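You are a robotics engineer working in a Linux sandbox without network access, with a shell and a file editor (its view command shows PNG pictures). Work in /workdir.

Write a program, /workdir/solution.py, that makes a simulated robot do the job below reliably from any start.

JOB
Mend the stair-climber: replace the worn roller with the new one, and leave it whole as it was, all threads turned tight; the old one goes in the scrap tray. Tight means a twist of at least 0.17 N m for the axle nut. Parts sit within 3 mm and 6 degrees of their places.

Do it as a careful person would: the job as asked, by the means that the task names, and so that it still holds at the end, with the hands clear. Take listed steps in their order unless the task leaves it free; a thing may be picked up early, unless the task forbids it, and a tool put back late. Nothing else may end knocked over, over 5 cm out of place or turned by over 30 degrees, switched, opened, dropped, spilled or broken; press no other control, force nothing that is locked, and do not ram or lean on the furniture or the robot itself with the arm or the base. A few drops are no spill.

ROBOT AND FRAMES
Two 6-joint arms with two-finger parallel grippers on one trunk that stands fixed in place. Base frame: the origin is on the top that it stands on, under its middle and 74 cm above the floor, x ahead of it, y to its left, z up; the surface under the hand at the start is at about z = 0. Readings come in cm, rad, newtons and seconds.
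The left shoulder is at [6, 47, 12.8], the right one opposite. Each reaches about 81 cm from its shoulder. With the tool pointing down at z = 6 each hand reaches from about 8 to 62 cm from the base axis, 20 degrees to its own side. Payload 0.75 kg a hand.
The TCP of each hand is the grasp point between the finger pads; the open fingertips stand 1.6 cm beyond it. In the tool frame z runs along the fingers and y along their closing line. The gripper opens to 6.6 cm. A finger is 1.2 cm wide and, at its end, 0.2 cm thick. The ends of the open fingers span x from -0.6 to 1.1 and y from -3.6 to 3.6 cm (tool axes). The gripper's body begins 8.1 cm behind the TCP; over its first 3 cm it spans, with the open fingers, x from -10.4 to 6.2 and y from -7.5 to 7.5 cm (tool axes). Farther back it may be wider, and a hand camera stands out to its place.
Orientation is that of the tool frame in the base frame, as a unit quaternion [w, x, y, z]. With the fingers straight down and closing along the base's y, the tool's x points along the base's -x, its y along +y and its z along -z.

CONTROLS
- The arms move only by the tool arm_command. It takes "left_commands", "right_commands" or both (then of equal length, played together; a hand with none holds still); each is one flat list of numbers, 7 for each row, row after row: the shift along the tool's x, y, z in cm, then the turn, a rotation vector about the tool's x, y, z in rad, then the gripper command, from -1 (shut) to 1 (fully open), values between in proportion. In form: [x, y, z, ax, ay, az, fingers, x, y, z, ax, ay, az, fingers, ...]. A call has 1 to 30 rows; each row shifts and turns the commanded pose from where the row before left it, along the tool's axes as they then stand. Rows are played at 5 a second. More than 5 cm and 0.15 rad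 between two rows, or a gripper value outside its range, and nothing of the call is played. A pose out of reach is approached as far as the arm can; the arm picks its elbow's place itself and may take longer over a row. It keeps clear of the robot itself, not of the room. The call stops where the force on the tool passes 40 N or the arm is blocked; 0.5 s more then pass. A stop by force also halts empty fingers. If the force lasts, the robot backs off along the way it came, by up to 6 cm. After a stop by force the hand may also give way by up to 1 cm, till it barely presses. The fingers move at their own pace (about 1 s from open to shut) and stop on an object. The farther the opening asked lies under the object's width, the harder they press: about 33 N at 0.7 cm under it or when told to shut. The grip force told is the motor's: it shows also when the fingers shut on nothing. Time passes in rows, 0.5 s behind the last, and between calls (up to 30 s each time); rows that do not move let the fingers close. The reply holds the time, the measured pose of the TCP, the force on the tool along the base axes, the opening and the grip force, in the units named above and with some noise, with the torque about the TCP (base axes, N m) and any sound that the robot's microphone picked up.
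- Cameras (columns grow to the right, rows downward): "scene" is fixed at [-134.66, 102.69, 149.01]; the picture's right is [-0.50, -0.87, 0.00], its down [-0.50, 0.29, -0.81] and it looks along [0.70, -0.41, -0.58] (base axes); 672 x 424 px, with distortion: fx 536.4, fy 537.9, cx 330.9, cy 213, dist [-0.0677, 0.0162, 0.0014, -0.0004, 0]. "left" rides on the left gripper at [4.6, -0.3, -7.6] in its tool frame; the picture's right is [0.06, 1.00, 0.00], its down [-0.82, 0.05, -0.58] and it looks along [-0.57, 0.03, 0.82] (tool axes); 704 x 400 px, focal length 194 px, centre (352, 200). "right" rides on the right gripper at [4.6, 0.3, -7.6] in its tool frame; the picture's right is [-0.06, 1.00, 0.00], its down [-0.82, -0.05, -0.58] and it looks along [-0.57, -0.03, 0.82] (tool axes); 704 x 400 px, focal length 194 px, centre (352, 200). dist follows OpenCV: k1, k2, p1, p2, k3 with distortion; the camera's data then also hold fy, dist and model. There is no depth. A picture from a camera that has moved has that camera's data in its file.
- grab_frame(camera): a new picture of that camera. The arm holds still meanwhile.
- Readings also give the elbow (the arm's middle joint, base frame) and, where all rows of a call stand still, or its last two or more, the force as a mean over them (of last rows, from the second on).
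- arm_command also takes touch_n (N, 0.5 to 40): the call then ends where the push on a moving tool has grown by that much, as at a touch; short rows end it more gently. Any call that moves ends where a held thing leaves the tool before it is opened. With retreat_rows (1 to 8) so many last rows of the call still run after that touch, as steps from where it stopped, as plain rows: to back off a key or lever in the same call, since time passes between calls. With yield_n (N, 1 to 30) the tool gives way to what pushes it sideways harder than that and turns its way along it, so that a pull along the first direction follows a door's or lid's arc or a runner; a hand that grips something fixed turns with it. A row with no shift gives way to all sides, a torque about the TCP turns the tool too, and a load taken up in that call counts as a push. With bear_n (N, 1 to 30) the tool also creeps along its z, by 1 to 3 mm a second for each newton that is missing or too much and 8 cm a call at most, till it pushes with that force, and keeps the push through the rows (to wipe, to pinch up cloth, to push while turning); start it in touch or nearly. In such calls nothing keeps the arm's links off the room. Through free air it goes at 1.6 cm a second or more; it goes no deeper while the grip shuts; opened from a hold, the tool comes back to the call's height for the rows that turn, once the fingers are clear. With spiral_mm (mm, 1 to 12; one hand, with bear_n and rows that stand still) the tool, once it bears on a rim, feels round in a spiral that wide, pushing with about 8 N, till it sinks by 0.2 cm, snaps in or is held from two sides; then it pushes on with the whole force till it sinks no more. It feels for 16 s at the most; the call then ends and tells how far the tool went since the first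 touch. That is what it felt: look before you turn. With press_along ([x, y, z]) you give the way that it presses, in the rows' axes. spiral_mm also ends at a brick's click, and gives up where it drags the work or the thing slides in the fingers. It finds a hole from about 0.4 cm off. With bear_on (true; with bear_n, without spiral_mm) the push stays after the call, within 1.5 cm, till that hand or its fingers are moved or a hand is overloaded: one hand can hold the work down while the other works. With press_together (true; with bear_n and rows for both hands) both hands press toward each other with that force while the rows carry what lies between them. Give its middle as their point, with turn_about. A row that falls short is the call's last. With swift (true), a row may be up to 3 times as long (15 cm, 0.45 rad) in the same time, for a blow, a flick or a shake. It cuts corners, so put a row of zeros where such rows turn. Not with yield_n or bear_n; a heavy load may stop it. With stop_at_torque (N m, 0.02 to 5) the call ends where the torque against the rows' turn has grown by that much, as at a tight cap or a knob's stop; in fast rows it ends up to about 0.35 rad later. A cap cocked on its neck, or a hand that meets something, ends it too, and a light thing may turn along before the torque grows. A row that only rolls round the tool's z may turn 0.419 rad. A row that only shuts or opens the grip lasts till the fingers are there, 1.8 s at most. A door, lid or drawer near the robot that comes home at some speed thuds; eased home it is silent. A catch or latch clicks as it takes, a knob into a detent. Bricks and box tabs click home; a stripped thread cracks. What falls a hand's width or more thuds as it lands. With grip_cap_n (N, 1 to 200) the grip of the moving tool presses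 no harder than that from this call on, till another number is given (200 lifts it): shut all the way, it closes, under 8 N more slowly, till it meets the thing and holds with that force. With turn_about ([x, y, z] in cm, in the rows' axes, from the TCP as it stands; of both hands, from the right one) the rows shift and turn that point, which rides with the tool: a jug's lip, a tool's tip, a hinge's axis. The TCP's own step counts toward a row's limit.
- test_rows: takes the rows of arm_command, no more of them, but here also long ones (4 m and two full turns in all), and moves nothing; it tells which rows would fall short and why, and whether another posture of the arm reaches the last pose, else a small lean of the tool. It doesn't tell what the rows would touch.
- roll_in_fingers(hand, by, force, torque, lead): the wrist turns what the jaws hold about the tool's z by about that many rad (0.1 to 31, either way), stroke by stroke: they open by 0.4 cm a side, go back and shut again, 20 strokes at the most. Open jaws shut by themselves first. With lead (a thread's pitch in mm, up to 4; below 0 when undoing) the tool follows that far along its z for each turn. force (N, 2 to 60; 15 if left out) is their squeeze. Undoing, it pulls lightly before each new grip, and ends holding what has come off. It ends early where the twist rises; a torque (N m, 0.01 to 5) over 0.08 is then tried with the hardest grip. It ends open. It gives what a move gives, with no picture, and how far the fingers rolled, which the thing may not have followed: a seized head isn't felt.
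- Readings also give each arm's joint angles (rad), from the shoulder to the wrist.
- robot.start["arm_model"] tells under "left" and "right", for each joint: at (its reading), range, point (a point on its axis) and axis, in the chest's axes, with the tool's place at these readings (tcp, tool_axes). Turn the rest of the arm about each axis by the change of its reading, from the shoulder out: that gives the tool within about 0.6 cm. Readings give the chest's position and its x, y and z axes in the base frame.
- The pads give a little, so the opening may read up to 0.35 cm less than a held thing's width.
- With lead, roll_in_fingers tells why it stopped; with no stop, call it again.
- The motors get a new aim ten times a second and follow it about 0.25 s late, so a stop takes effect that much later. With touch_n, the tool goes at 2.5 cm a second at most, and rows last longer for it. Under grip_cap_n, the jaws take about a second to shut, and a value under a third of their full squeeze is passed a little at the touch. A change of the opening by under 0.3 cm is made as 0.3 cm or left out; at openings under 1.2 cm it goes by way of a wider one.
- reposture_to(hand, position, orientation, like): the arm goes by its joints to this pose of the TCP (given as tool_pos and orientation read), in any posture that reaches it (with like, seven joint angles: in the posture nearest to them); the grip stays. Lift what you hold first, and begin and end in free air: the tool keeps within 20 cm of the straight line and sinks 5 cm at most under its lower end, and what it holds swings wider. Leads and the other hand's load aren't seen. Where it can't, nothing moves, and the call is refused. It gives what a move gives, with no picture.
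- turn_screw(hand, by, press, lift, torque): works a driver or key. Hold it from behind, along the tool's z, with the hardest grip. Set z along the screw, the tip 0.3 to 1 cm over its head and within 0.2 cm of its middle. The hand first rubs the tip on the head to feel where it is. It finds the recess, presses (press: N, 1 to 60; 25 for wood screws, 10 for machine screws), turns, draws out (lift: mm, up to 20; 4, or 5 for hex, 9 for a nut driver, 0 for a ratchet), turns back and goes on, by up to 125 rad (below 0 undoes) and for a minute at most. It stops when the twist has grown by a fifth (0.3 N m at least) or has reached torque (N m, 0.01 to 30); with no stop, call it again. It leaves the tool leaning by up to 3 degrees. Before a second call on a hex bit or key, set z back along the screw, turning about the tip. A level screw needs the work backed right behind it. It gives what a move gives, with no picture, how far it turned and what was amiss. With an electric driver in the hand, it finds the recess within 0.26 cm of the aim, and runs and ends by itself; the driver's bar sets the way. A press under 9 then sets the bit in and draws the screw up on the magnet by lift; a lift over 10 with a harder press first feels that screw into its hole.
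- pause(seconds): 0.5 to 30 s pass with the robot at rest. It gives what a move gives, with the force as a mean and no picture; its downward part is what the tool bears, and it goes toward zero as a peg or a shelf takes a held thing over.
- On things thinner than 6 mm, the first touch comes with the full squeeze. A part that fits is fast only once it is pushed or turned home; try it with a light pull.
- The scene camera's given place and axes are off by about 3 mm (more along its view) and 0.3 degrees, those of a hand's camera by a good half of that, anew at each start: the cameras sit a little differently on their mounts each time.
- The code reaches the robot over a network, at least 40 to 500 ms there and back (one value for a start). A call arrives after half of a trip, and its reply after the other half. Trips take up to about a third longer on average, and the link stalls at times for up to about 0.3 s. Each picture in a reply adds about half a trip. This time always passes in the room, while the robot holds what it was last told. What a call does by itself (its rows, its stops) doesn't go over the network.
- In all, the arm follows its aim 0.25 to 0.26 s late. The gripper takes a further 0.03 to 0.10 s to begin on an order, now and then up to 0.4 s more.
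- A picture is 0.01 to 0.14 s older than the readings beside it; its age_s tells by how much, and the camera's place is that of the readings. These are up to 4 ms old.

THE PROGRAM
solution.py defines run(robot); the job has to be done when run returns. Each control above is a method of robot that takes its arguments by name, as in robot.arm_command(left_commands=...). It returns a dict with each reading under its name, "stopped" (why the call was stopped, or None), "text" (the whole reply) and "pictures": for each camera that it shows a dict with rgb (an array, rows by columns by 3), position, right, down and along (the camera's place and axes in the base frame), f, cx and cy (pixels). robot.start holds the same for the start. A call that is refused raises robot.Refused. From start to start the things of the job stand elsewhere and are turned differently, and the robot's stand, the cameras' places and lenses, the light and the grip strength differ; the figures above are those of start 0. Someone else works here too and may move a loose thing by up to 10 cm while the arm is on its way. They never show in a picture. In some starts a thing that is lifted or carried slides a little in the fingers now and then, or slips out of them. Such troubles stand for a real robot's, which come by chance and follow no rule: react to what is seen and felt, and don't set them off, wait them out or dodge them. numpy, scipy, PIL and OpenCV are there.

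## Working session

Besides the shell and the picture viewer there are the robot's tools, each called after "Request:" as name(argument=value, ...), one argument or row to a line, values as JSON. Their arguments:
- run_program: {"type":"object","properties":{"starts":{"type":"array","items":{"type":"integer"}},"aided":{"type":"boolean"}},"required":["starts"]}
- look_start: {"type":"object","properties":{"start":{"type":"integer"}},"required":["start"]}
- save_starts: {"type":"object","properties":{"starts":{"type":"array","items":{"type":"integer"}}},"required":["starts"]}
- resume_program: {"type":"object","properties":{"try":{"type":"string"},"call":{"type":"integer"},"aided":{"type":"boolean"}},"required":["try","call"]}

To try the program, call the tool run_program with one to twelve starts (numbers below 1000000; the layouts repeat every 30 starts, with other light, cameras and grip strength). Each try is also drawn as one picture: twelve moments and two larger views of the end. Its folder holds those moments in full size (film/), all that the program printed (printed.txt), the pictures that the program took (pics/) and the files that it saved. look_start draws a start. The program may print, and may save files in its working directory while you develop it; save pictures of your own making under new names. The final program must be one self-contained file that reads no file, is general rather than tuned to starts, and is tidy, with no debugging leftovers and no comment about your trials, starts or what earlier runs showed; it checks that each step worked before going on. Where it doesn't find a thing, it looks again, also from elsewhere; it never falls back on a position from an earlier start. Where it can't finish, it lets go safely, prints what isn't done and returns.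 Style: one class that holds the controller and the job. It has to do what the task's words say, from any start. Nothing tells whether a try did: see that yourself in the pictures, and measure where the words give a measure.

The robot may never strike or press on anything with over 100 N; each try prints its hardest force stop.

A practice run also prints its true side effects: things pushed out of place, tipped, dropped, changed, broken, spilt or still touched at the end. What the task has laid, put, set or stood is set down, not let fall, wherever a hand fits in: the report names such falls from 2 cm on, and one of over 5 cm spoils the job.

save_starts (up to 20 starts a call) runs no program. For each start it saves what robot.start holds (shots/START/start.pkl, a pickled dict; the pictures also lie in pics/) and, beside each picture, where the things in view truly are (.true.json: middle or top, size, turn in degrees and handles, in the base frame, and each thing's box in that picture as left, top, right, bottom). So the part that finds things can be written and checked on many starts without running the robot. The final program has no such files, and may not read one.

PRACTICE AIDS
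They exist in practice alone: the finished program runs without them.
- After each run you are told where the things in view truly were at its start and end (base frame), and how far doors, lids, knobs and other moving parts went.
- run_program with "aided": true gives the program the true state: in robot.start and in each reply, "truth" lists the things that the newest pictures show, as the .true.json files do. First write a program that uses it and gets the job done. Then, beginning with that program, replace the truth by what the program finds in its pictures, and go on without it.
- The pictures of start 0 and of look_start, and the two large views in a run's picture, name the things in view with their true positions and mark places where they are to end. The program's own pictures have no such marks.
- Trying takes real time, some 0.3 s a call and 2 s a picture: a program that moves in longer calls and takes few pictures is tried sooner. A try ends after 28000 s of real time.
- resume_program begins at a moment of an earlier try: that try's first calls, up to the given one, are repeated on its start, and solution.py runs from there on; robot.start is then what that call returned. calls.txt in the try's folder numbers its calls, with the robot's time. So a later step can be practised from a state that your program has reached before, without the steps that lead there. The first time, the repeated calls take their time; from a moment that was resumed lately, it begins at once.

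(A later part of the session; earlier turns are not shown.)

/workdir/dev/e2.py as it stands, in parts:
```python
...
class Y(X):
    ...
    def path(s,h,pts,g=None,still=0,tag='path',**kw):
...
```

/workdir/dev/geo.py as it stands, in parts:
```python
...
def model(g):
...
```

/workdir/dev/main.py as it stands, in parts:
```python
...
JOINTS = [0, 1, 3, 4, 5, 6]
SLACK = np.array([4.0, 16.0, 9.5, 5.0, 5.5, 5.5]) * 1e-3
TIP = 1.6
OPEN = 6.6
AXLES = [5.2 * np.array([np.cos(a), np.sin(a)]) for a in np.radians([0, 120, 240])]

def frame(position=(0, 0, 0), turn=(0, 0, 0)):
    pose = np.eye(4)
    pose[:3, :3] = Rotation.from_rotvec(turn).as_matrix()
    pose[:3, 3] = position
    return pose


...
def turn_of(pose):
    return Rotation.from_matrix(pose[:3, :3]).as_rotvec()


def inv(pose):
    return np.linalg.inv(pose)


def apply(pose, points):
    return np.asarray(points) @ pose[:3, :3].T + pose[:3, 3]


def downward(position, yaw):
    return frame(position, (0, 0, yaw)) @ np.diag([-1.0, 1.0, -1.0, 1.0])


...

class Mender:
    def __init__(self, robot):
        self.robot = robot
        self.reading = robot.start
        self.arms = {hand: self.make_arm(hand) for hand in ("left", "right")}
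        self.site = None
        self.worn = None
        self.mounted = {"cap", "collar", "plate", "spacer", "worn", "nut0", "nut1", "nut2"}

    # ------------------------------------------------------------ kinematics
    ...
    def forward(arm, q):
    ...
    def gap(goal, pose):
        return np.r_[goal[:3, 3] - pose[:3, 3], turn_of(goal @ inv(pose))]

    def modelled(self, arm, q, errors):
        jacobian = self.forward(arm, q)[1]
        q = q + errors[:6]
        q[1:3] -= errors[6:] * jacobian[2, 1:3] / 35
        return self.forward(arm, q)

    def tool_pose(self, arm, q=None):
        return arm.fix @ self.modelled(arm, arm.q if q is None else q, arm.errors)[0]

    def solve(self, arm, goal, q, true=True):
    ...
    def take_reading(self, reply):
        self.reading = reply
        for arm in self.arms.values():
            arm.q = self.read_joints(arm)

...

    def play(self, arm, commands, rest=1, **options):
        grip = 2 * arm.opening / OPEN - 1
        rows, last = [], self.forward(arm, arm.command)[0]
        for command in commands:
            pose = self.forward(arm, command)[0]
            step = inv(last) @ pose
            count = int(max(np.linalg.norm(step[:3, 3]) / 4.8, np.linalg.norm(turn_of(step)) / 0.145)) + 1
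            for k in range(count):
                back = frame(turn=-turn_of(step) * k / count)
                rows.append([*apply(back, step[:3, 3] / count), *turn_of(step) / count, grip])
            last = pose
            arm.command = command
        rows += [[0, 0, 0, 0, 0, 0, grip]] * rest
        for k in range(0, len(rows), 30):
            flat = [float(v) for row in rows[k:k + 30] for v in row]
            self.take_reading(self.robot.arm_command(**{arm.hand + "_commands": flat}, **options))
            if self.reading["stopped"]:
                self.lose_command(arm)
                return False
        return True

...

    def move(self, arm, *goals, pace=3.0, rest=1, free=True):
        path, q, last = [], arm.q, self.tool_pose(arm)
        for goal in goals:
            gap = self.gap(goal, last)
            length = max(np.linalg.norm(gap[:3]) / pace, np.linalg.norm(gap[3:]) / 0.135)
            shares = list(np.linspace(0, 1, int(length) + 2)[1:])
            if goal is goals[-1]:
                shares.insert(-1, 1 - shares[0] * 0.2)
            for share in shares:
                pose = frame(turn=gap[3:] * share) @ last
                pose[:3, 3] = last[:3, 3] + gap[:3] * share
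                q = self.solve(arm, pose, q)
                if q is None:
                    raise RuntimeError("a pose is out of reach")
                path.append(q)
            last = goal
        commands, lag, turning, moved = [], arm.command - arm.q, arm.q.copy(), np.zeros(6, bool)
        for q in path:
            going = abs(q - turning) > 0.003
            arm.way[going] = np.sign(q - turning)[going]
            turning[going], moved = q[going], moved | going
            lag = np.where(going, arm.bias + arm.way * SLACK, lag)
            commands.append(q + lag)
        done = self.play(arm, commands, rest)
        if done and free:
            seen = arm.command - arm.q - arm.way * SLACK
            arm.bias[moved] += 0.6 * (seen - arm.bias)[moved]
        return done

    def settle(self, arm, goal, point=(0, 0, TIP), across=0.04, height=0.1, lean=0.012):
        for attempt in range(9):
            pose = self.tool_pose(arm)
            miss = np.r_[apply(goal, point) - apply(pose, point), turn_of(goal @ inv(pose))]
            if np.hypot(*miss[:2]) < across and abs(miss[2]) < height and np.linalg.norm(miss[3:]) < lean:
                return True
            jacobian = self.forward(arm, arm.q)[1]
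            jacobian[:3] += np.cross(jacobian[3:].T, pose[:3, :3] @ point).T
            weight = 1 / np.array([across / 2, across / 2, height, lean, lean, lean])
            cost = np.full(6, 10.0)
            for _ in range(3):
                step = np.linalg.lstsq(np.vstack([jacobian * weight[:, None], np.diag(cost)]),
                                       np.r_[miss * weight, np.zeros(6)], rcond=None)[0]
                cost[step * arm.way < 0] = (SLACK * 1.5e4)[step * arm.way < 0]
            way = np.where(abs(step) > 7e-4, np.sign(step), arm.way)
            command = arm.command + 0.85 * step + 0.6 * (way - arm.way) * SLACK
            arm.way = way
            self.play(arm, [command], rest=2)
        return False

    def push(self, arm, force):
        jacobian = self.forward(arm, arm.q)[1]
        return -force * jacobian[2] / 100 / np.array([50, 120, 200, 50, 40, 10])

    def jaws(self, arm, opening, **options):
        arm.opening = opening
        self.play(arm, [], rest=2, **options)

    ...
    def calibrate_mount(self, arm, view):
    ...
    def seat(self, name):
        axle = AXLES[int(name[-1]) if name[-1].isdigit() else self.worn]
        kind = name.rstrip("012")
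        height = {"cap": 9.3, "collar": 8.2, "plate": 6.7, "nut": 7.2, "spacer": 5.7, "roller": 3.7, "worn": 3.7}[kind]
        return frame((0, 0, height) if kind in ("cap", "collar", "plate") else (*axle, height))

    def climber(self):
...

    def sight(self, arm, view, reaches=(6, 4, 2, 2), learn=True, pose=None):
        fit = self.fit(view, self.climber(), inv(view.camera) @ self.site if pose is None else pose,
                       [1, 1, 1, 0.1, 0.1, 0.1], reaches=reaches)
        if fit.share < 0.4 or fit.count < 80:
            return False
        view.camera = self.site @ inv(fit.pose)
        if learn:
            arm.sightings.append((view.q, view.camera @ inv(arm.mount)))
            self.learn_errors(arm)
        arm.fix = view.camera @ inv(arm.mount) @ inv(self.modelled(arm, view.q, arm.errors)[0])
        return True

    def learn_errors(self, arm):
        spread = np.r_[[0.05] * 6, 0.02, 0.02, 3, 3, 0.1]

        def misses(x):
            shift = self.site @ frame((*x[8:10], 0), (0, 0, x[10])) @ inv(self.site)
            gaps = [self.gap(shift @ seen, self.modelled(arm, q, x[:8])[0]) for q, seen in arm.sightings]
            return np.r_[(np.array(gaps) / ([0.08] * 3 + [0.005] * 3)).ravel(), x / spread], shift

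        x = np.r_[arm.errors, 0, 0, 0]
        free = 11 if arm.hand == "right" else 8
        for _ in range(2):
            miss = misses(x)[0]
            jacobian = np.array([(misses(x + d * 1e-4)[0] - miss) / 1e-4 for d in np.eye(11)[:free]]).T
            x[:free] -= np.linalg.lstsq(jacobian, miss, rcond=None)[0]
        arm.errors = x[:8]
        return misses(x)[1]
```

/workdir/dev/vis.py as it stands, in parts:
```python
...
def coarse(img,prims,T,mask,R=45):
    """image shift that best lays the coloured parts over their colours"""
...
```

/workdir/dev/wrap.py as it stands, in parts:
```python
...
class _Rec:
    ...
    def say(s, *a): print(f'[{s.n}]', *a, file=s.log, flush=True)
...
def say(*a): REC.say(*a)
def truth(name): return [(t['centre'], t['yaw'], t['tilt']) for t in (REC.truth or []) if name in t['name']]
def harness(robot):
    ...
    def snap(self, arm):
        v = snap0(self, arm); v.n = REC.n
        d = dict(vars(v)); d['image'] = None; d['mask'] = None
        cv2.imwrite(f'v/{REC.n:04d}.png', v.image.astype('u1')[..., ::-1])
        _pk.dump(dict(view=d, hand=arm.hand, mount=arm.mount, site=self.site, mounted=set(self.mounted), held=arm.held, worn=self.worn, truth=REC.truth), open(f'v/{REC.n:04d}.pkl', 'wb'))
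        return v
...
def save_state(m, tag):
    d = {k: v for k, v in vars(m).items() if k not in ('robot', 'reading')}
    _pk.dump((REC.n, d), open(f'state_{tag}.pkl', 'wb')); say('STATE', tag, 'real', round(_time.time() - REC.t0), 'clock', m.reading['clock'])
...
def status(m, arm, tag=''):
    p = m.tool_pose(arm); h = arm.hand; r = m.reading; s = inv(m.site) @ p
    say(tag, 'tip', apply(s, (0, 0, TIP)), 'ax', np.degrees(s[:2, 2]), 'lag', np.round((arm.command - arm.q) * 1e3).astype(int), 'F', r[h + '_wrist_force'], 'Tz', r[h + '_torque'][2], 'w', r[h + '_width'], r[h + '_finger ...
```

```bash
cd /workdir; python3 - <<'EOF'
import json,glob,numpy as np,pickle
out={}
for s in range(40):
    T=out.setdefault(s%30,{})
    for f in glob.glob(f'shots/{s}/pics/*.true.json')+glob.glob(f'shots/{s}/*.true.json'):
        d=json.load(open(f)); d=d if isinstance(d,list) else d.get('things',d)
        for t in d: T.setdefault(t['name'],t)
for s,T in out.items():
    h=T['hub cap']['centre'][:2] if 'hub cap' in T else None
    tr=T.get('scrap tray'); best=None
    if tr:
        c=np.array(tr['centre'][:2]); a=np.radians(tr['yaw']); u=np.array([np.cos(a),np.sin(a)]); v=np.array([-u[1],u[0]])
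        best=round(min(np.linalg.norm(c+i*u*4.2+j*v*1.5-(6,-47)) for i in(-1,1) for j in(-1,0,1)),1)
    lf=T.get('climber leaflet'); r=T.get('roller')
    print(s,h,'tray',tr and (tr['centre'][:2],tr['yaw']),'d',best,'leaf',lf and (lf['centre'][:2],lf['yaw']),'new',r and r['centre'][:2])
pickle.dump(out,open('dev/layouts.pkl','wb'))
s=pickle.load(open('shots/0/start.pkl','rb')); print(np.round(s['arm_model']['right']['point'],1).tolist(),s['arm_model']['right']['tcp'],s['arm_model']['right']['at'])
EOF
```

```text
0 [16.5, -10.0] tray ([19.5, 19.9], -85.0) d 63.8 leaf ([40.4, -21.1], -85.0) new [2.6, -14.3]
1 [26.5, -10.0] tray ([14.1, 14.9], -124.0) d 58.0 leaf ([48.9, 3.5], -82.0) new [22.1, -29.3]
2 [26.5, -10.0] tray ([18.1, 10.9], -102.0) d 55.0 leaf ([53.8, -3.4], -79.0) new [17.0, -18.3]
3 [11.5, -5.0] tray ([7.0, 16.4], -61.0) d 59.0 leaf ([38.0, 2.0], -99.0) new [6.8, -16.9]
4 [16.5, -10.0] tray ([20.2, 16.3], -97.0) d 60.6 leaf ([45.4, 2.4], -86.0) new [6.7, -14.6]
5 [26.5, -10.0] tray ([16.5, 16.9], -115.0) d 60.3 leaf ([47.8, -8.4], -87.0) new [21.8, -22.1]
6 [16.5, -10.0] tray ([19.3, 21.3], -108.0) d 65.2 leaf ([43.5, 1.5], -95.0) new [5.7, -26.7]
7 [16.5, -10.0] tray None d None leaf ([48.2, 0.2], -84.0) new [3.1, -23.5]
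8 [16.5, -10.0] tray None d None leaf ([37.8, -3.7], -96.0) new [4.7, -20.6]
9 [21.5, -5.0] tray ([19.1, 26.8], -67.0) d 70.6 leaf ([53.2, -1.3], -95.0) new [33.0, -3.3]
10 [26.5, 0.0] tray ([17.9, 27.8], -125.0) d 71.3 leaf ([51.2, 3.2], -89.0) new [33.2, -26.2]
11 [26.5, -10.0] tray ([21.6, 10.2], -59.0) d 55.3 leaf ([50.1, -6.8], -89.0) new [30.7, -41.8]
12 [16.5, -10.0] tray None d None leaf ([45.5, -3.4], -94.0) new [23.5, -24.9]
13 [26.5, -10.0] tray ([13.6, 15.5], -123.0) d 58.5 leaf ([51.4, -20.7], -87.0) new [26.4, -27.4]
14 [16.5, -5.0] tray ([20.3, 23.2], -94.0) d 67.3 leaf ([46.6, -1.7], -90.0) new [12.1, -23.2]
15 [16.5, -10.0] tray None d None leaf ([38.3, -17.4], -97.0) new [0.8, -20.1]
16 [16.5, -10.0] tray ([15.0, 20.7], -78.0) d 63.8 leaf ([42.0, 2.1], -89.0) new [23.5, -31.5]
17 [16.5, -10.0] tray ([18.9, 22.5], -87.0) d 66.3 leaf ([43.6, -14.6], -100.0) new [16.0, -24.0]
18 [26.5, -10.0] tray ([22.8, 11.9], -122.0) d 56.8 leaf ([54.0, -22.4], -86.0) new [8.5, -23.6]
19 [16.5, -10.0] tray None d None leaf ([43.3, -18.2], -94.0) new [24.0, -26.2]
20 [26.5, -10.0] tray None d None leaf ([53.7, 0.8], -74.0) new [22.4, -26.9]
21 [21.5, -10.0] tray ([23.8, 17.2], -78.0) d 62.2 leaf ([48.7, -19.8], -71.0) new [18.0, -27.4]
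22 [16.5, -10.0] tray None d None leaf ([48.0, -6.9], -93.0) new [19.7, -25.4]
23 [21.5, -5.0] tray ([9.6, 18.3], -57.0) d 61.1 leaf ([47.2, -16.1], -78.0) new [6.4, -17.5]
24 [21.5, -10.0] tray ([23.3, 12.1], -87.0) d 57.1 leaf ([48.3, -10.9], -85.0) new [19.7, -29.5]
25 [16.5, -10.0] tray ([13.1, 21.4], -112.0) d 64.3 leaf ([42.8, -12.4], -82.0) new [21.5, -34.3]
26 [16.5, -10.0] tray None d None leaf ([45.8, -4.2], -83.0) new [14.8, -24.4]
27 [26.5, 0.0] tray ([14.1, 20.8], -118.0) d 63.8 leaf ([52.0, 10.3], -81.0) new [21.1, -20.4]
28 [16.5, -10.0] tray None d None leaf None new [30.5, -10.8]
29 [16.5, -10.0] tray None d None leaf ([42.0, -13.8], -88.0) new [15.9, -22.0]
[[6.0, -47.0, -4.8], [6.0, -47.0, 0.0], [6.0, -47.0, 0.0], [9.2, -45.2, 30.4], [26.6, -35.5, 32.4], [35.3, -30.7, 33.4], [35.2, -30.7, 23.0]] [35.12, -30.75, 13.45] [0.50911, -0.07557, 0.0, 1.54427, -0.00017, 1.68162, 0.50929]
```

```bash
cd /workdir
python3 - <<'EOF'
import re
s=open('dev/main.py').read()
# ---- constants
s=s.replace('''AXLES = [5.2''','''PARTS = {
    "cap": Data(seat=9.3, radius=1.4, height=1.8, hold=0.45, pin=10.6),
    "collar": Data(seat=8.2, radius=1.5, height=1.0, hold=0.25, pin=10.6),
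    "nut": Data(seat=7.2, radius=1.18, height=1.6, hold=0.6, pin=7.8),
    "plate": Data(seat=6.7, radius=1.8, height=1.5, hold=0.75, pin=10.6),
    "spacer": Data(seat=5.7, radius=1.05, height=1.0, hold=0.25, pin=7.8),
    "roller": Data(seat=3.7, radius=2.78, height=2.0, hold=0.5, pin=7.8),
    "worn": Data(seat=3.7, radius=2.78, height=2.0, hold=0.5, pin=7.8),
}
AXLES = [5.2''')
s=s.replace('''class Mender:
''','''class Trouble(Exception):
    pass


class Mender:
''')
a=s.index('    def play(self'); b=s.index('    def move(self')
s=s[:a]+'''    def send(self, arm, rows, **options):
        for k in range(0, len(rows), 30):
            flat = [float(v) for row in rows[k:k + 30] for v in row]
            self.take_reading(self.robot.arm_command(**{arm.hand + "_commands": flat}, **options))
            if self.reading["stopped"]:
                arm.command, arm.way = arm.q + arm.bias, np.zeros(6)
                raise Trouble(self.reading["stopped"])

    @staticmethod
    def still(arm, count):
        return [[0, 0, 0, 0, 0, 0, 2 * arm.opening / OPEN - 1]] * count

    def play(self, arm, commands, rest=1, **options):
        rows, last = [], self.forward(arm, arm.command)[0]
        for command in commands:
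            pose = self.forward(arm, command)[0]
            step = inv(last) @ pose
            count = int(max(np.linalg.norm(step[:3, 3]) / 4.8, np.linalg.norm(turn_of(step)) / 0.145)) + 1
            for k in range(count):
                back = frame(turn=-turn_of(step) * k / count)
                rows.append([*apply(back, step[:3, 3] / count), *turn_of(step) / count, 2 * arm.opening / OPEN - 1])
            last, arm.command = pose, command
        self.send(arm, rows + self.still(arm, rest), **options)

    def roll(self, arm, angle, pace=0.41, **options):
        turn = angle - arm.command[5]
        count = int(abs(turn) / pace) + 1
        arm.command = np.r_[arm.command[:5], angle]
        self.send(arm, [[0, 0, 0, 0, 0, turn / count, 2 * arm.opening / OPEN - 1]] * count, **options)

'''+s[b:]
s=s.replace('''        done = self.play(arm, commands, rest)
        if done and free:
            seen = arm.command - arm.q - arm.way * SLACK
            arm.bias[moved] += 0.6 * (seen - arm.bias)[moved]
        return done
''','''        self.play(arm, commands, rest)
        if free:
            seen = arm.command - arm.q - arm.way * SLACK
            arm.bias[moved] += 0.5 * (seen - arm.bias)[moved]
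''')
s=s.replace('raise RuntimeError("a pose','raise Trouble("a pose')
s=s.replace('SLACK = np.array([4.0, 16.0, 9.5, 5.0, 5.5, 5.5])','SLACK = np.array([3.0, 15.0, 7.0, 4.0, 4.0, 4.5])')
a=s.index('    def settle(self'); b=s.index('    def push(self')
s=s[:a]+'''    def glide(self, arm, goal):
        for _ in range(14):
            left = self.tool_pose(arm)[2, 3] - goal[2, 3]
            if left < 0.1:
                return
            step = self.solve(arm, frame((0, 0, max(left - 0.5, 0.35 * left))) @ goal, arm.q) - arm.q
            self.play(arm, [arm.command + 0.6 * step, arm.command + step], rest=0)
        raise Trouble("the hand doesn't get down")

    def offset(self, arm, goal, point):
        pose = self.tool_pose(arm)
        jacobian = self.forward(arm, arm.q)[1]
        jacobian = jacobian[:3] + np.cross(jacobian[3:].T, pose[:3, :3] @ point).T
        side = jacobian[:, 0] / np.linalg.norm(jacobian[:, 0])
        axes = np.array([np.cross(side, (0, 0, 1)), side, (0, 0, 1)])
        return axes @ (apply(goal, point) - apply(pose, point)), axes @ jacobian

    def settle(self, arm, goal, point=(0, 0, TIP), within=0.05):
        for _ in range(16):
            miss, jacobian = self.offset(arm, goal, point)
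            if np.hypot(*miss[:2]) < within:
                return True
            step = np.zeros(6)
            for axis, joint in ((0, 4 if abs(miss[0]) > 0.1 else 2), (1, 0 if abs(miss[1]) > 0.12 else 3)):
                if abs(miss[axis]) > 0.6 * within:
                    step[joint] = miss[axis] / jacobian[axis, joint]
            way = np.where(step, np.sign(step), arm.way)
            step += 0.5 * (way - arm.way) * SLACK
            arm.way = way
            self.play(arm, [arm.command + step])
        return False

    def heave(self, arm, rise):
        way = -np.sign(rise)
        command = arm.command.copy()
        command[1] = arm.q[1] + arm.bias[1] + way * SLACK[1] + rise / self.forward(arm, arm.q)[1][2, 1]
        before, arm.way[1] = self.tool_pose(arm)[2, 3], way
        self.play(arm, [(arm.command + command) / 2, command], rest=2)
        return self.tool_pose(arm)[2, 3] - before

    def relax(self, arm):
        arm.way = np.zeros(6)
        self.play(arm, [arm.q + arm.bias], rest=0)

'''+s[b:]
s=s.replace('''        height = {"cap": 9.3, "collar": 8.2, "plate": 6.7, "nut": 7.2, "spacer": 5.7, "roller": 3.7, "worn": 3.7}[kind]
''','''        height = PARTS[kind].seat
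''')
a=s.index('    def sight(self')
s=s[:a]+'''    def sight(self, arm, view, reaches=(6, 4, 2, 2), learn=True, pose=None):
        fit = self.fit(view, self.climber(), inv(view.camera) @ self.site if pose is None else pose,
                       [1, 1, 1, 0.1, 0.1, 0.1], reaches=reaches)
        if fit.share < 0.4 or fit.count < 80:
            return False
        if learn:
            arm.sightings.append((view.q, inv(arm.mount @ fit.pose)))
            self.learn_errors(arm)
        view.camera = self.site @ inv(fit.pose)
        arm.fix = view.camera @ inv(arm.mount) @ inv(self.modelled(arm, view.q, arm.errors)[0])
        return True

    def learn_errors(self, arm):
        spread = np.r_[[0.05] * 6, 0.02, 0.02, 3, 3, 0.1]

        def misses(x):
            site = self.site @ frame((*x[8:10], 0), (0, 0, x[10]))
            gaps = [self.gap(site @ seen, self.modelled(arm, q, x[:8])[0]) for q, seen in arm.sightings]
            return np.r_[(np.array(gaps) / ([0.08] * 3 + [0.005] * 3)).ravel(), x / spread], site

        x = np.r_[arm.errors, 0, 0, 0]
        for _ in range(2):
            miss = misses(x)[0]
            jacobian = np.array([(misses(x + d * 1e-4)[0] - miss) / 1e-4 for d in np.eye(11)]).T
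            x -= np.linalg.lstsq(jacobian, miss, rcond=None)[0]
        arm.errors, self.site = x[:8], misses(x)[1]
'''
open('dev/main.py','w').write(s)
EOF
cat > dev/e6.py <<'EOF'
import sys; sys.path.insert(0,'/workdir/dev')
rad=np.radians
def tipz(m,R): return apply(m.tool_pose(R),(0,0,TIP))[2]
def grab(m,R,name,yaw,shut=True):
    P=PARTS[name.rstrip('012')]; m.jaws(R,min(OPEN,2*P.radius+1.5))
    def goal(): return downward((m.site@m.seat(name))[:3,3]+(0,0,P.hold+TIP),rad(yaw))
    g=goal(); top=g.copy(); top[2,3]=14.5
    m.move(R,top,frame((0,0,max(P.height,1.6)+0.4))@g,rest=2); v=m.snap(R); say(m.sight(R,v)); status(m,R,name+' hover')
    g=goal(); m.move(R,frame((0,0,0.9))@g,pace=0.6); m.glide(R,g); status(m,R,'down')
    v=m.snap(R); say(m.sight(R,v,learn=False)); say(m.settle(R,g,within=0.1)); status(m,R,'settled')
    if shut: m.jaws(R,0); status(m,R,'shut'); m.snap(R)
    m.mounted.discard(name)
    return g
def park(m,R,name,xy,yaw=60,top=13.5):
    P=PARTS[name.rstrip('012')]
    p=m.tool_pose(R); up=p.copy(); up[2,3]=top; m.move(R,up,pace=0.7,free=False); status(m,R,'lifted'); m.snap(R); say(truth(name[:3])); R.fix=np.eye(4)
    g=downward((*xy,P.hold+TIP),rad(yaw)); m.move(R,downward((*xy,top),rad(yaw)),frame((0,0,1.2))@g,rest=1); m.glide(R,frame((0,0,0.4))@g); m.snap(R); status(m,R,'over table')
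    for i in range(4):
        d=m.heave(R,-0.4); status(m,R,f'lower {d:.2f}')
        if d>-0.15: break
    m.relax(R); m.jaws(R,min(OPEN,2*P.radius+1.5)); status(m,R,'let go'); m.snap(R)
    m.move(R,frame((0,0,3))@g); m.snap(R); say(truth(name[:3])); m.move(R,downward((*xy,14.5),rad(yaw)))
def calib(robot,m):
    R=m.arms['right']; L=m.arms['left']
    T={t['name']:t for t in robot.start['truth']}; H=np.array(T['hub cap']['centre']); H[2]=0
    m.site=frame(H); m.worn=2
    m.move(L,downward((24,47,26),0))
    m.move(R,downward((19,-22,27),rad(55)))
    v=m.snap(R); say(m.calibrate_mount(R,v),R.mount[:3,3]-R.given_mount[:3,3])
    import vis,geo
    for k,(d,y) in enumerate([((0,0,19),74),((0,0,15),20),((0,0,15),130),((0,-6,15),74)]):
        m.move(R,downward(H+d,rad(y)),rest=3); v=m.snap(R); P=inv(v.camera)@m.site
        if k==0: P=vis.coarse(v.image,geo.model(geo.G),P,v.mask)
        say(m.sight(R,v,(10,7,4,2,2),pose=P),np.degrees(R.errors),R.fix[:3,3],m.site[:2,3]); R.fix=np.eye(4)
def unscrew(m,R,name,yaw,lo,hi):
    g=grab(m,R,name,yaw,shut=False); m.jaws(R,3.4)
    for k in range(16):
        m.roll(R,hi); m.jaws(R,0)
        if k==0:
            T=[]
            for i in range(12): m.roll(R,R.command[5]-0.03); T.append((m.reading['right_torque'][2],round((R.q[5]-R.command[5])*1e3)))
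            say(T)
        z0=tipz(m,R); m.roll(R,lo); status(m,R,f'turned {k} {z0:.2f}')
        if k>=8:
            d=m.heave(R,0.4); say('pull',round(d,2),m.reading['right_wrist_force']); m.snap(R); say(truth('nut'))
            if d>0.22: break
            m.relax(R)
        m.jaws(R,3.4)
        if tipz(m,R)<7.6: say('raise',m.heave(R,7.85-tipz(m,R)))
def run(robot):
    robot=harness(robot); m=Mender(robot); R=m.arms['right']; calib(robot,m); H=m.site[:3,3]
    save_state(m,'cal')
    g=grab(m,R,'cap',74); c0=R.command.copy()
    for f in range(4,50,4):
        m.play(R,[c0-m.push(R,f)],rest=1); status(m,R,f'pull {f}')
        if m.tool_pose(R)[2,3]>g[2,3]+0.6: break
    park(m,R,'cap',(27,-24))
    grab(m,R,'collar',74); park(m,R,'collar',(27,-30))
    save_state(m,'collar')
    for name,xy,yaw,lo,hi in (('nut2',(21.5,-24),60,-0.6,2.9),('nut0',(21.5,-30),110,-2.9,0.6),('nut1',(27,-36),0,-0.6,2.9)):
        unscrew(m,R,name,yaw,lo,hi); park(m,R,name,xy); save_state(m,name)
    grab(m,R,'plate',74); park(m,R,'plate',(9,-27),74,top=14.5); save_state(m,'plate')
    grab(m,R,'spacer',60); park(m,R,'spacer',(21.5,-36)); save_state(m,'spacer')
    grab(m,R,'worn',60); park(m,R,'worn',(16,4),74); save_state(m,'worn')
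    for d,y in (((0,0,14.5),74),((-2.6,-4.5,13),60),((-2.6,-4.5,10.5),60),((-2.6,-9,11),60),((0,-2,13.5),150)):
        m.move(R,downward(H+d,rad(y)),rest=3); m.snap(R)
EOF
cat dev/main.py dev/wrap.py dev/e6.py > solution.py; python3 -c "import solution"
```

```text
(no output)
```

Request:
run_program(
  starts=[0],
  aided=true,
)

```text
start 0: the program ran to its end; ended at 700 s after 492 calls; force stops 0; side effects: none; picture: runs/012_start0/film.png
truly, at the start (base frame, cm): inner star plate middle [17.8, -10.0, 5.4], turned -90.0 degrees; trolley roller middle [21.7, -10.0, 4.7], turned -90.0 degrees; trolley roller middle [13.9, -5.5, 4.7], turned -90.0 degrees; roller middle [2.6, -14.3, 1.0], turned -66.0 degrees; outer star plate middle [17.8, -10.0, 7.5], turned -90.0 degrees; axle nut middle [21.7, -10.0, 8.0], turned -90.0 degrees; axle nut middle [13.9, -5.5, 8.0], turned -90.0 degrees; hub cap middle [16.5, -10.0, 10.2], turned -90.0 degrees; worn roller middle [13.9, -14.5, 4.7], turned -90.0 degrees; scrap top [19.5, 19.9, 0.4], turned -85.0 degrees; climber leaflet middle [40.4, -21.1, 13.3], turned -85.0 degrees; scrap tray middle [19.5, 19.9, 1.5], turned -85.0 degrees
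truly, at the end (base frame, cm): inner star plate middle [17.8, -10.1, 5.4], turned -89.0 degrees; trolley roller middle [21.6, -10.0, 4.7], turned -89.0 degrees; brass spacer middle [21.6, -10.0, 6.2], turned -88.0 degrees; trolley roller middle [13.8, -5.6, 4.7], turned -93.0 degrees; brass spacer middle [13.8, -5.6, 6.2], turned -93.0 degrees; roller middle [2.6, -14.3, 1.0], turned -66.0 degrees; outer star plate middle [9.9, -27.6, 0.8], turned -90.0 degrees; axle nut middle [13.8, -27.6, 1.3], turned 49.0 degrees; axle nut middle [6.0, -23.1, 1.3], turned -147.0 degrees; worn roller middle [15.8, 3.5, 1.0], turned -75.0 degrees; scrap top [19.5, 19.9, 0.4], turned -85.0 degrees; climber leaflet middle [40.4, -21.1, 13.3], turned -85.0 degrees; scrap tray middle [19.5, 19.9, 1.5], turned -85.0 degrees
```

```bash
cd /workdir; cut -c1-200 runs/012_start0/log.txt | grep -v '\] True$' | head -130
```

```text
[3] True [ 0.18  0.02 -0.18]
[5] True [-0.11  0.19 -0.15  0.11 -1.59  0.4   0.03 -0.02] [ 0.    0.01 -0.  ] [16.99 -9.96]
[7] True [-0.03  0.4  -0.08 -0.02 -1.56  0.47 -0.04 -0.22] [ 0.04 -0.03 -0.09] [17.01 -9.9 ]
[9] True [-0.08  0.55 -0.38  0.06 -1.58 -0.    0.   -0.15] [-0.05  0.12  0.06] [17.07 -9.81]
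[11] True [ 0.26  0.5  -0.12  0.04 -1.7   1.94 -0.19 -0.06] [ 0.06  0.06 -0.02] [16.81 -9.89]
[11] STATE cal real 17 clock 19.4
[14] cap hover tip [-0.09 -0.17 11.67] ax [-0.16 -0.53] lag [-1  6 -4 12 -2 -5] F [0.9, -1.0, 2.9] Tz 0.02 w 4.29 0.0
[18] down tip [0.   0.04 9.79] ax [ 0.04 -0.01] lag [-2  7  2  9 -2 -2] F [-0.1, 0.4, 4.6] Tz -0.01 w 4.29 0.1
[19] settled tip [-0.05 -0.01  9.75] ax [-0.04 -0.04] lag [ 0  8 -2  7 -1  0] F [-0.1, 0.4, 4.6] Tz -0.01 w 4.29 0.1
[20] shut tip [0.02 0.04 9.68] ax [0.19 0.07] lag [-1  7 -3 11  4 -2] F [-0.3, -0.8, 9.3] Tz 0.0 w 2.64 33.6
[22] pull 4 tip [0.01 0.04 9.68] ax [0.19 0.07] lag [-1 -6 -9 11  5 -2] F [-0.9, -2.1, -4.5] Tz -0.01 w 2.64 32.9
[23] pull 8 tip [0.02 0.05 9.68] ax [0.16 0.02] lag [ -1 -19 -13  10   4   0] F [-0.7, -7.4, -14.5] Tz -0.02 w 2.64 33.5
[24]   ! arm_command {} None ['heard: pop']
[24] pull 12 tip [-0.02  0.08  9.98] ax [ 0.27 -0.02] lag [ -3 -29 -12  13  -5  -3] F [-0.8, -2.8, -5.6] Tz -0.04 w 2.64 33.2
[25] pull 16 tip [ 0.    0.08 10.17] ax [0.27 0.02] lag [ -3 -40 -13  12 -10  -1] F [-1.2, -6.3, -10.6] Tz -0.01 w 2.64 33.1
[26] pull 20 tip [ 0.04  0.55 11.32] ax [0.78 2.05] lag [ -4 -31  -9  10  -5  -3] F [0.0, 1.8, -4.6] Tz 0.02 w 2.64 34.1
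[27] lifted tip [ 0.09  0.57 11.72] ax [0.89 1.99] lag [ -4 -26 -16  13  13  -3] F [0.6, 1.4, -7.1] Tz -0.02 w 2.64 33.1
[28] [([16.6, -9.5, 12.2], -90.0, 2)]
[33] over table tip [  9.85 -14.17   0.86] ax [ 0.1  -0.24] lag [ 3 15 -4  6  4  0] F [-1.3, -0.7, 2.2] Tz 0.01 w 2.64 33.1
[34] lower -0.34 tip [  9.77 -14.17   0.52] ax [-0.18 -0.67] lag [ 1 12 -3  8  5 -4] F [-1.5, -1.6, 1.8] Tz -0.01 w 2.64 33.3
[35] lower -0.15 tip [  9.74 -14.23   0.37] ax [-0.37 -0.94] lag [ 1 18 -2  9  4 -4] F [-2.7, -3.6, 6.0] Tz -0.03 w 2.64 33.0
[36] lower -0.02 tip [  9.73 -14.24   0.36] ax [-0.4  -0.99] lag [ 0 22 -2  9  4 -4] F [-4.6, -5.5, 11.2] Tz -0.01 w 2.64 32.7
[38] let go tip [  9.77 -14.27   0.36] ax [-0.25 -1.14] lag [-1 -5 -6  9  2 -7] F [1.9, 1.2, -1.4] Tz -0.06 w 4.26 0.0
[41] [([26.3, -24.1, 0.9], -104.0, 0)]
[45] collar hover tip [ 0.08  0.04 10.25] ax [ 0.19 -0.15] lag [ 2  8 -1  7  2  0] F [0.8, 1.5, 3.3] Tz -0.03 w 4.56 0.0
[49] down tip [-0.04 -0.03  8.4 ] ax [-0.15  0.12] lag [-3  6 -1 11  0 -3] F [0.5, 2.7, 4.6] Tz -0.01 w 4.56 0.0
[53] settled tip [-0.   -0.02  8.24] ax [0.44 0.08] lag [ 1  5  0 14  1 -8] F [-1.3, -3.8, 0.4] Tz -0.05 w 4.56 0.2
[54] shut tip [-0.02 -0.02  8.23] ax [0.49 0.03] lag [ 0  4  0 15  0 -6] F [0.7, 0.0, 5.9] Tz -0.03 w 2.79 32.3
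[56] lifted tip [-0.08 -0.14 11.71] ax [ 0.38 -0.64] lag [ -1 -30  -9  16   3  -9] F [0.3, 0.7, -6.8] Tz 0.08 w 2.79 32.6
[57] [([16.4, -10.1, 12.2], -90.0, 1)]
[62] over table tip [  9.84 -20.08   0.68] ax [-0.18 -0.25] lag [-1 11  2  0 -1  1] F [-0.9, 0.0, 3.4] Tz -0.04 w 2.79 32.9
[63] lower -0.34 tip [  9.87 -20.13   0.34] ax [-0.4  -0.63] lag [-1 11  3  3  4  1] F [-0.1, 0.8, 5.0] Tz -0.06 w 2.79 33.0
[64] lower -0.29 tip [  9.79 -20.26   0.05] ax [-0.77 -0.9 ] lag [ 1 15  1  3  7  1] F [-3.3, -1.4, 7.0] Tz -0.06 w 2.79 32.2
[65] lower -0.02 tip [  9.79 -20.27   0.03] ax [-0.89 -0.95] lag [ 2 23  2  2  6  5] F [-4.7, -3.3, 9.4] Tz 0.03 w 2.79 33.0
[67] let go tip [  9.82 -20.2    0.04] ax [-0.75 -0.91] lag [ 1 -6 -5  5  9  3] F [-0.8, -0.1, -0.2] Tz 0.05 w 4.5 0.1
[70] [([26.4, -30.0, 0.5], -105.0, 0)]
[71] STATE collar real 108 clock 89.4
[74] nut2 hover tip [-2.68 -4.72  9.51] ax [ 0.74 -0.7 ] lag [-2  9 -4 10  2 -7] F [0.1, -0.6, 5.0] Tz -0.03 w 3.9 0.0
[78] down tip [-2.6  -4.54  7.83] ax [-0.14  0.13] lag [ 0 13 -4  9  6 -1] F [-0.3, 0.6, 4.5] Tz 0.06 w 3.9 0.0
[82] settled tip [-2.54 -4.45  7.52] ax [0.14 0.17] lag [-2  5 -4 15  7 -7] F [-0.4, -3.1, 2.2] Tz -0.02 w 3.9 0.1
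[97] [(-0.11, 20), (-0.17, 21), (-0.15, 15), (-0.16, 20), (-0.13, 11), (-0.1, 10), (-0.1, 11), (-0.06, 9), (-0.11, 18), (-0.04, 14), (0.0, 8), (0.0, 12)]
[98] turned 0 7.40 tip [-2.51 -4.41  7.44] ax [0.12 0.22] lag [ -1   3  -4  15  10 -20] F [-0.5, -0.7, 4.7] Tz -0.03 w 2.37 33.0
[100] raise 0.3491238612645713
[103] turned 1 7.87 tip [-2.52 -4.47  7.9 ] ax [0.21 0.81] lag [  0 -20  -6  14   7 -18] F [1.5, 4.6, 0.0] Tz -0.03 w 2.37 32.6
[107] turned 2 7.96 tip [-2.52 -4.46  7.97] ax [0.19 0.92] lag [  0 -18  -6  13   6 -14] F [1.0, 1.9, -0.8] Tz -0.01 w 2.34 32.9
[111] turned 3 8.04 tip [-2.53 -4.42  8.04] ax [0.33 1.09] lag [ -1 -16  -6  15   8 -17] F [0.9, 3.6, 0.9] Tz -0.01 w 2.37 33.1
[115] turned 4 8.12 tip [-2.51 -4.45  8.15] ax [0.34 1.14] lag [  0 -13  -6  15   5 -15] F [2.0, 5.0, 0.1] Tz -0.05 w 2.34 32.7
[119] turned 5 8.14 tip [-2.6  -4.44  8.13] ax [0.35 1.18] lag [ -3 -12  -7  15   7 -19] F [0.0, 1.6, -1.1] Tz -0.05 w 2.34 32.6
[123] turned 6 8.18 tip [-2.52 -4.39  8.21] ax [0.5  1.38] lag [ -2 -11  -6  16   8 -21] F [0.8, 1.0, -0.1] Tz -0.03 w 2.37 32.6
[127] turned 7 8.23 tip [-2.51 -4.46  8.23] ax [0.39 1.22] lag [ -1 -10  -6  15   5 -19] F [1.2, 4.1, 3.6] Tz -0.04 w 2.34 32.4
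[131] turned 8 8.23 tip [-2.57 -4.38  8.27] ax [0.47 1.52] lag [ -3  -8  -7  15   9 -19] F [0.9, -0.4, 0.7] Tz 0.0 w 2.37 32.6
[132] pull 0.09 [3.4, 9.7, -4.1]
[133] [([21.7, -10.0, 8.2], -89.0, 1), ([13.8, -5.6, 8.1], -89.0, 1), ([13.9, -14.6, 8.6], -94.0, 1)]
[138] turned 9 8.35 tip [-2.49 -4.6   8.32] ax [0.57 1.29] lag [ -1  -9  -6  10   3 -17] F [2.4, 5.6, 1.1] Tz -0.02 w 2.37 32.5
[139] pull 0.44 [3.2, 9.7, -1.3]
[140] [([21.8, -9.9, 8.0], -89.0, 0), ([13.9, -5.6, 8.0], -89.0, 0), ([14.0, -14.5, 9.0], 106.0, 3)]
[141] lifted tip [-2.51 -4.77 11.78] ax [1.12 1.77] lag [ -5 -21 -19  18  10 -11] F [0.4, 1.6, -6.5] Tz 0.0 w 2.37 32.9
[142] [([21.8, -9.9, 8.0], -89.0, 0), ([13.9, -5.6, 8.0], -89.0, 0), ([13.9, -14.8, 12.0], 106.0, 2)]
[147] over table tip [  4.24 -14.11   0.95] ax [-0.63 -0.24] lag [ 1 10  0  6 -3 -2] F [-2.1, -1.2, 3.2] Tz -0.03 w 2.37 32.9
[148] lower -0.28 tip [  4.35 -14.1    0.67] ax [-0.6  -0.31] lag [ 3 12  0  8  7  0] F [-2.7, -3.7, 5.9] Tz -0.03 w 2.37 33.0
[149] lower -0.01 tip [  4.35 -14.09   0.66] ax [-0.61 -0.33] lag [ 3 21  0  8  6  0] F [-2.3, -2.1, 12.6] Tz 0.02 w 2.37 33.2
[151] let go tip [  4.53 -14.11   0.67] ax [-0.41 -0.19] lag [ 4 -8 -3 10  8 -3] F [2.7, 3.4, -0.6] Tz 0.01 w 3.87 0.0
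[154] [([21.8, -9.9, 8.0], -89.0, 0), ([13.9, -5.6, 8.0], -89.0, 0), ([21.0, -24.1, 0.8], 58.0, 0)]
[155] STATE nut2 real 402 clock 214.1
[158] nut0 hover tip [ 5.07 -0.07  9.57] ax [-0.8  -0.04] lag [ 2  8  0  9 -1 -3] F [0.5, 0.3, 5.7] Tz 0.0 w 3.87 0.0
[161] down tip [ 5.18 -0.04  7.88] ax [-0.04 -0.25] lag [ 2  5  5  7 -8  3] F [0.6, 1.2, 3.9] Tz -0.02 w 3.87 0.1
[164] settled tip [5.2  0.03 7.67] ax [0.4  0.12] lag [ 1  4 -2  8  7  4] F [0.7, -0.6, 1.1] Tz 0.02 w 3.87 0.0
[179] [(-0.13, 18), (-0.15, 14), (-0.14, 17), (-0.2, 12), (-0.12, 16), (-0.13, 11), (-0.12, 10), (-0.07, 10), (-0.1, 14), (-0.08, 14), (-0.03, 10), (-0.06, 10)]
[180] turned 0 7.58 tip [5.29 0.14 7.64] ax [0.5  0.43] lag [  3   4  -3   7  15 -12] F [1.6, 3.7, 4.7] Tz -0.04 w 2.4 33.4
[182] raise 0.11836160164483189
[185] turned 1 7.75 tip [5.17 0.09 7.85] ax [0.6  0.54] lag [  0 -23  -5   8  13 -17] F [3.8, 9.7, 0.9] Tz -0.04 w 2.31 32.9
[189] turned 2 7.91 tip [5.13 0.03 7.99] ax [0.58 0.55] lag [  0 -19  -6   8  10 -22] F [1.7, 4.7, -0.1] Tz -0.06 w 2.37 33.6
[193] turned 3 8.04 tip [5.17 0.1  8.09] ax [0.76 0.85] lag [  0 -16  -6   8  13 -21] F [1.3, 3.5, -0.3] Tz 0.0 w 2.37 33.0
[197] turned 4 8.15 tip [5.13 0.08 8.22] ax [0.81 0.82] lag [ -2 -14  -5   9  10 -18] F [2.5, 6.5, -0.2] Tz 0.01 w 2.31 33.5
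[201] turned 5 8.23 tip [5.15 0.02 8.31] ax [0.84 0.84] lag [ -1 -11  -6  10   8 -21] F [1.6, 2.5, 0.5] Tz 0.0 w 2.37 33.3
[205] turned 6 8.31 tip [5.16 0.01 8.34] ax [0.74 0.88] lag [  1 -10  -6   8   7 -18] F [2.1, 3.8, -0.7] Tz -0.01 w 2.37 32.6
[209] turned 7 8.36 tip [5.17 0.01 8.39] ax [0.81 0.98] lag [  0  -8  -6   8   8 -19] F [0.1, 1.5, 0.3] Tz -0.03 w 2.31 32.8
[213] turned 8 8.44 tip [5.16 0.03 8.46] ax [0.78 1.07] lag [  1  -7  -6   7   8 -17] F [0.5, 1.3, -0.4] Tz 0.0 w 2.37 33.0
[214] pull 0.02 [3.4, 8.6, -5.1]
[215] [([21.7, -10.1, 8.6], -93.0, 0), ([14.0, -5.3, 8.0], -92.0, 0)]
[220] turned 9 8.49 tip [5.26 0.02 8.5 ] ax [1.02 1.2 ] lag [ -1  -7  -5   7  10 -16] F [-0.1, 2.7, 2.3] Tz -0.01 w 2.37 33.5
[221] pull 0.13 [2.3, 7.6, -2.5]
[222] [([21.8, -10.1, 8.7], 108.0, 2), ([14.1, -5.4, 8.0], -92.0, 0)]
[227] turned 10 8.62 tip [ 5.23 -0.08  8.64] ax [1.13 1.24] lag [ -2  -6  -7   7   8 -11] F [-1.5, -0.9, 0.3] Tz 0.01 w 2.31 32.8
[228] pull 0.01 [0.8, 6.7, -3.2]
[229] [([21.8, -10.2, 8.7], -53.0, 3), ([14.1, -5.4, 8.1], -92.0, 0)]
[234] turned 11 8.70 tip [ 5.25 -0.04  8.7 ] ax [1.23 1.39] lag [ -3  -6  -6   8  10 -17] F [-0.8, 0.9, 0.2] Tz 0.02 w 2.34 33.2
[235] pull 0.16 [1.3, 7.8, -3.7]
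[236] [([21.8, -10.2, 8.7], 150.0, 2), ([14.1, -5.4, 8.1], -92.0, 0)]
[241] turned 12 8.83 tip [ 5.24 -0.05  8.87] ax [1.25 1.65] lag [ -2  -6  -6   6   9 -17] F [-1.2, 1.6, 0.4] Tz -0.03 w 2.34 33.3
[242] pull 0.2 [2.6, 5.7, -3.6]
[243] [([21.9, -10.2, 8.8], 1.0, 5), ([14.1, -5.4, 8.0], -92.0, 0)]
[248] turned 13 9.02 tip [ 5.26 -0.06  9.07] ax [1.48 1.98] lag [ -3  -6  -6   5  12 -22] F [-1.3, 2.0, 0.2] Tz 0.04 w 2.37 33.1
[249] pull 0.14 [2.5, 8.3, -2.8]
[250] [([21.8, -10.3, 8.8], -155.0, 2), ([14.1, -5.4, 8.2], -92.0, 1)]
[255] turned 14 9.22 tip [ 5.43 -0.21  9.25] ax [1.74 2.  ] lag [  1  -6  -6  11   7 -22] F [1.3, 2.5, -0.2] Tz -0.01 w 2.31 33.6
[256] pull 0.18 [2.0, 5.5, -4.0]
[257] [([21.9, -10.4, 8.9], 34.0, 7), ([14.1, -5.3, 8.0], -92.0, 0)]
[262] turned 15 9.46 tip [ 5.54 -0.39  9.47] ax [1.91 1.87] lag [  0  -7  -5  12   3 -21] F [0.9, 1.2, 0.2] Tz 0.02 w 0.0 25.1
[263] pull 0.19 [1.7, 3.9, -4.5]
[264] [([21.9, -10.4, 8.6], 35.0, 3), ([14.1, -5.3, 8.0], -92.0, 0)]
[267] lifted tip [ 5.64 -0.64 11.69] ax [2.12 1.69] lag [  0 -23 -17  10  10  -2] F [0.3, 1.3, -5.6] Tz -0.01 w 3.39 0.1
[268] [([21.9, -10.4, 8.6], 35.0, 3), ([14.1, -5.3, 8.0], -92.0, 0)]
[273] over table tip [  4.4  -19.98   1.06] ax [-0.3   0.06] lag [ 2 17 -4  5  4 -3] F [-0.7, 0.6, 5.2] Tz 0.01 w 3.39 0.0
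[274] lower -0.28 tip [  4.42 -20.01   0.78] ax [-0.55 -0.31] lag [ 2 15 -2  6  8 -4] F [-0.1, -0.3, 4.9] Tz 0.01 w 3.39 0.0
[275] lower -0.37 tip [  4.32 -20.19   0.41] ax [-1.01 -1.01] lag [ 2 13 -3  9 10 -6] F [-0.9, -0.6, 4.0] Tz -0.04 w 3.39 0.1
[276] lower -0.29 tip [  4.14 -20.24   0.12] ax [-1.72 -1.41] lag [ 2 15 -3  3  9  0] F [-1.9, -0.4, 3.7] Tz -0.01 w 3.39 0.1
[277] lower -0.17 tip [  4.07 -20.33  -0.04] ax [-1.95 -1.84] lag [ 0 21 -3  6  9 -4] F [-3.4, -3.6, 8.1] Tz 0.03 w 3.39 0.1
[279] let go tip [  3.98 -20.18  -0.04] ax [-2.07 -1.58] lag [ 1 -5 -4 -2  7 -5] F [1.3, 4.1, 0.8] Tz 0.04 w 3.84 0.0
[282] [([21.9, -10.4, 8.6], 35.0, 3), ([14.1, -5.3, 8.0], -92.0, 0), ([21.0, -24.1, 0.8], 58.0, 0)]
[283] STATE nut0 real 824 clock 405.3
[286] nut1 hover tip [-3.08  4.21  9.27] ax [ 0.71 -0.82] lag [ 0  6 -1 13  3 -6] F [-0.2, 0.9, 4.5] Tz 0.04 w 3.9 0.1
[288] down tip [-2.59  4.47  7.89] ax [ 0.03 -0.05] lag [-3  2 -2 14  4 -6] F [0.3, 3.3, 3.4] Tz 0.0 w 3.9 0.0
[289] settled tip [-2.61  4.48  7.86] ax [0.15 0.01] lag [-3  2 -3 14  5 -7] F [0.3, 3.3, 3.4] Tz 0.0 w 3.9 0.0
[304] [(-0.15, 25), (-0.16, 26), (-0.16, 23), (-0.15, 24), (-0.13, 23), (-0.12, 19), (-0.12, 20), (-0.14, 25), (-0.05, 12), (-0.09, 21), (-0.08, 20), (-0.07, 21)]
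[305] turned 0 7.82 tip [-2.74  4.46  7.84] ax [-0.14 -0.06] lag [ -4   1  -3  10   3 -22] F [-2.3, -4.2, 1.8] Tz -0.04 w 2.37 33.3
[309] turned 1 7.74 tip [-2.65  4.4   7.77] ax [ 0.01 -0.2 ] lag [ -3   1  -4  13   3 -18] F [-2.7, -2.4, 3.0] Tz 0.0 w 2.31 33.3
[313] turned 2 7.70 tip [-2.79  4.44  7.71] ax [-0.03 -0.12] lag [ -6   0  -6  12   6 -24] F [-2.4, -2.9, 2.0] Tz 0.0 w 2.37 33.5
[317] turned 3 7.66 tip [-2.67  4.37  7.69] ax [-0.03 -0.25] lag [ -3   0  -6  13   4 -21] F [-2.1, -4.3, 2.3] Tz 0.04 w 2.37 33.0
[321] turned 4 7.60 tip [-2.68  4.4   7.62] ax [ 0.04 -0.16] lag [ -4   0  -8  14   8 -28] F [0.2, -0.7, 1.8] Tz -0.1 w 2.31 33.6
[325] turned 5 7.62 tip [-2.74  4.43  7.64] ax [-0.1  -0.16] lag [ -5  -1  -6  11   7 -26] F [-3.3, -5.4, -0.2] Tz -0.04 w 2.37 32.8
[329] turned 6 7.62 tip [-2.69  4.41  7.67] ax [-0.06 -0.24] lag [ -4  -1  -5  12   5 -26] F [-0.3, 2.6, 4.1] Tz -0.02 w 2.37 33.0
[333] turned 7 7.59 tip [-2.67  4.37  7.62] ax [-0.04 -0.3 ] lag [ -4  -1  -7  13   5 -25] F [-0.6, -0.2, 1.2] Tz -0.02 w 2.31 33.1
[337] turned 8 7.58 tip [-2.67  4.38  7.61] ax [-0.06 -0.21] lag [ -3  -1  -8  12   8 -23] F [-0.7, 2.3, 3.4] Tz -0.04 w 2.37 32.8
[338] pull 0.02 [0.9, 6.6, -5.1]
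[339] [([21.8, -10.2, 8.6], 46.0, 0), ([14.1, -5.4, 8.6], -96.0, 0)]
[344] turned 9 7.60 tip [-2.92  4.32  7.64] ax [ 0.1  -0.38] lag [ -8  -9  -5  12   5 -24] F [-0.3, 3.0, 1.5] Tz 0.01 w 2.37 33.1
[345] pull 0.02 [0.8, 11.9, -2.1]
[346] [([21.8, -10.0, 8.6], 48.0, 0), ([13.9, -5.6, 8.6], 104.0, 1)]
[351] turned 10 7.59 tip [-2.84  4.19  7.6 ] ax [ 0.5  -0.54] lag [ -2  -8  -9  17   9 -25] F [2.0, 4.3, 0.9] Tz 0.03 w 2.31 32.9
```

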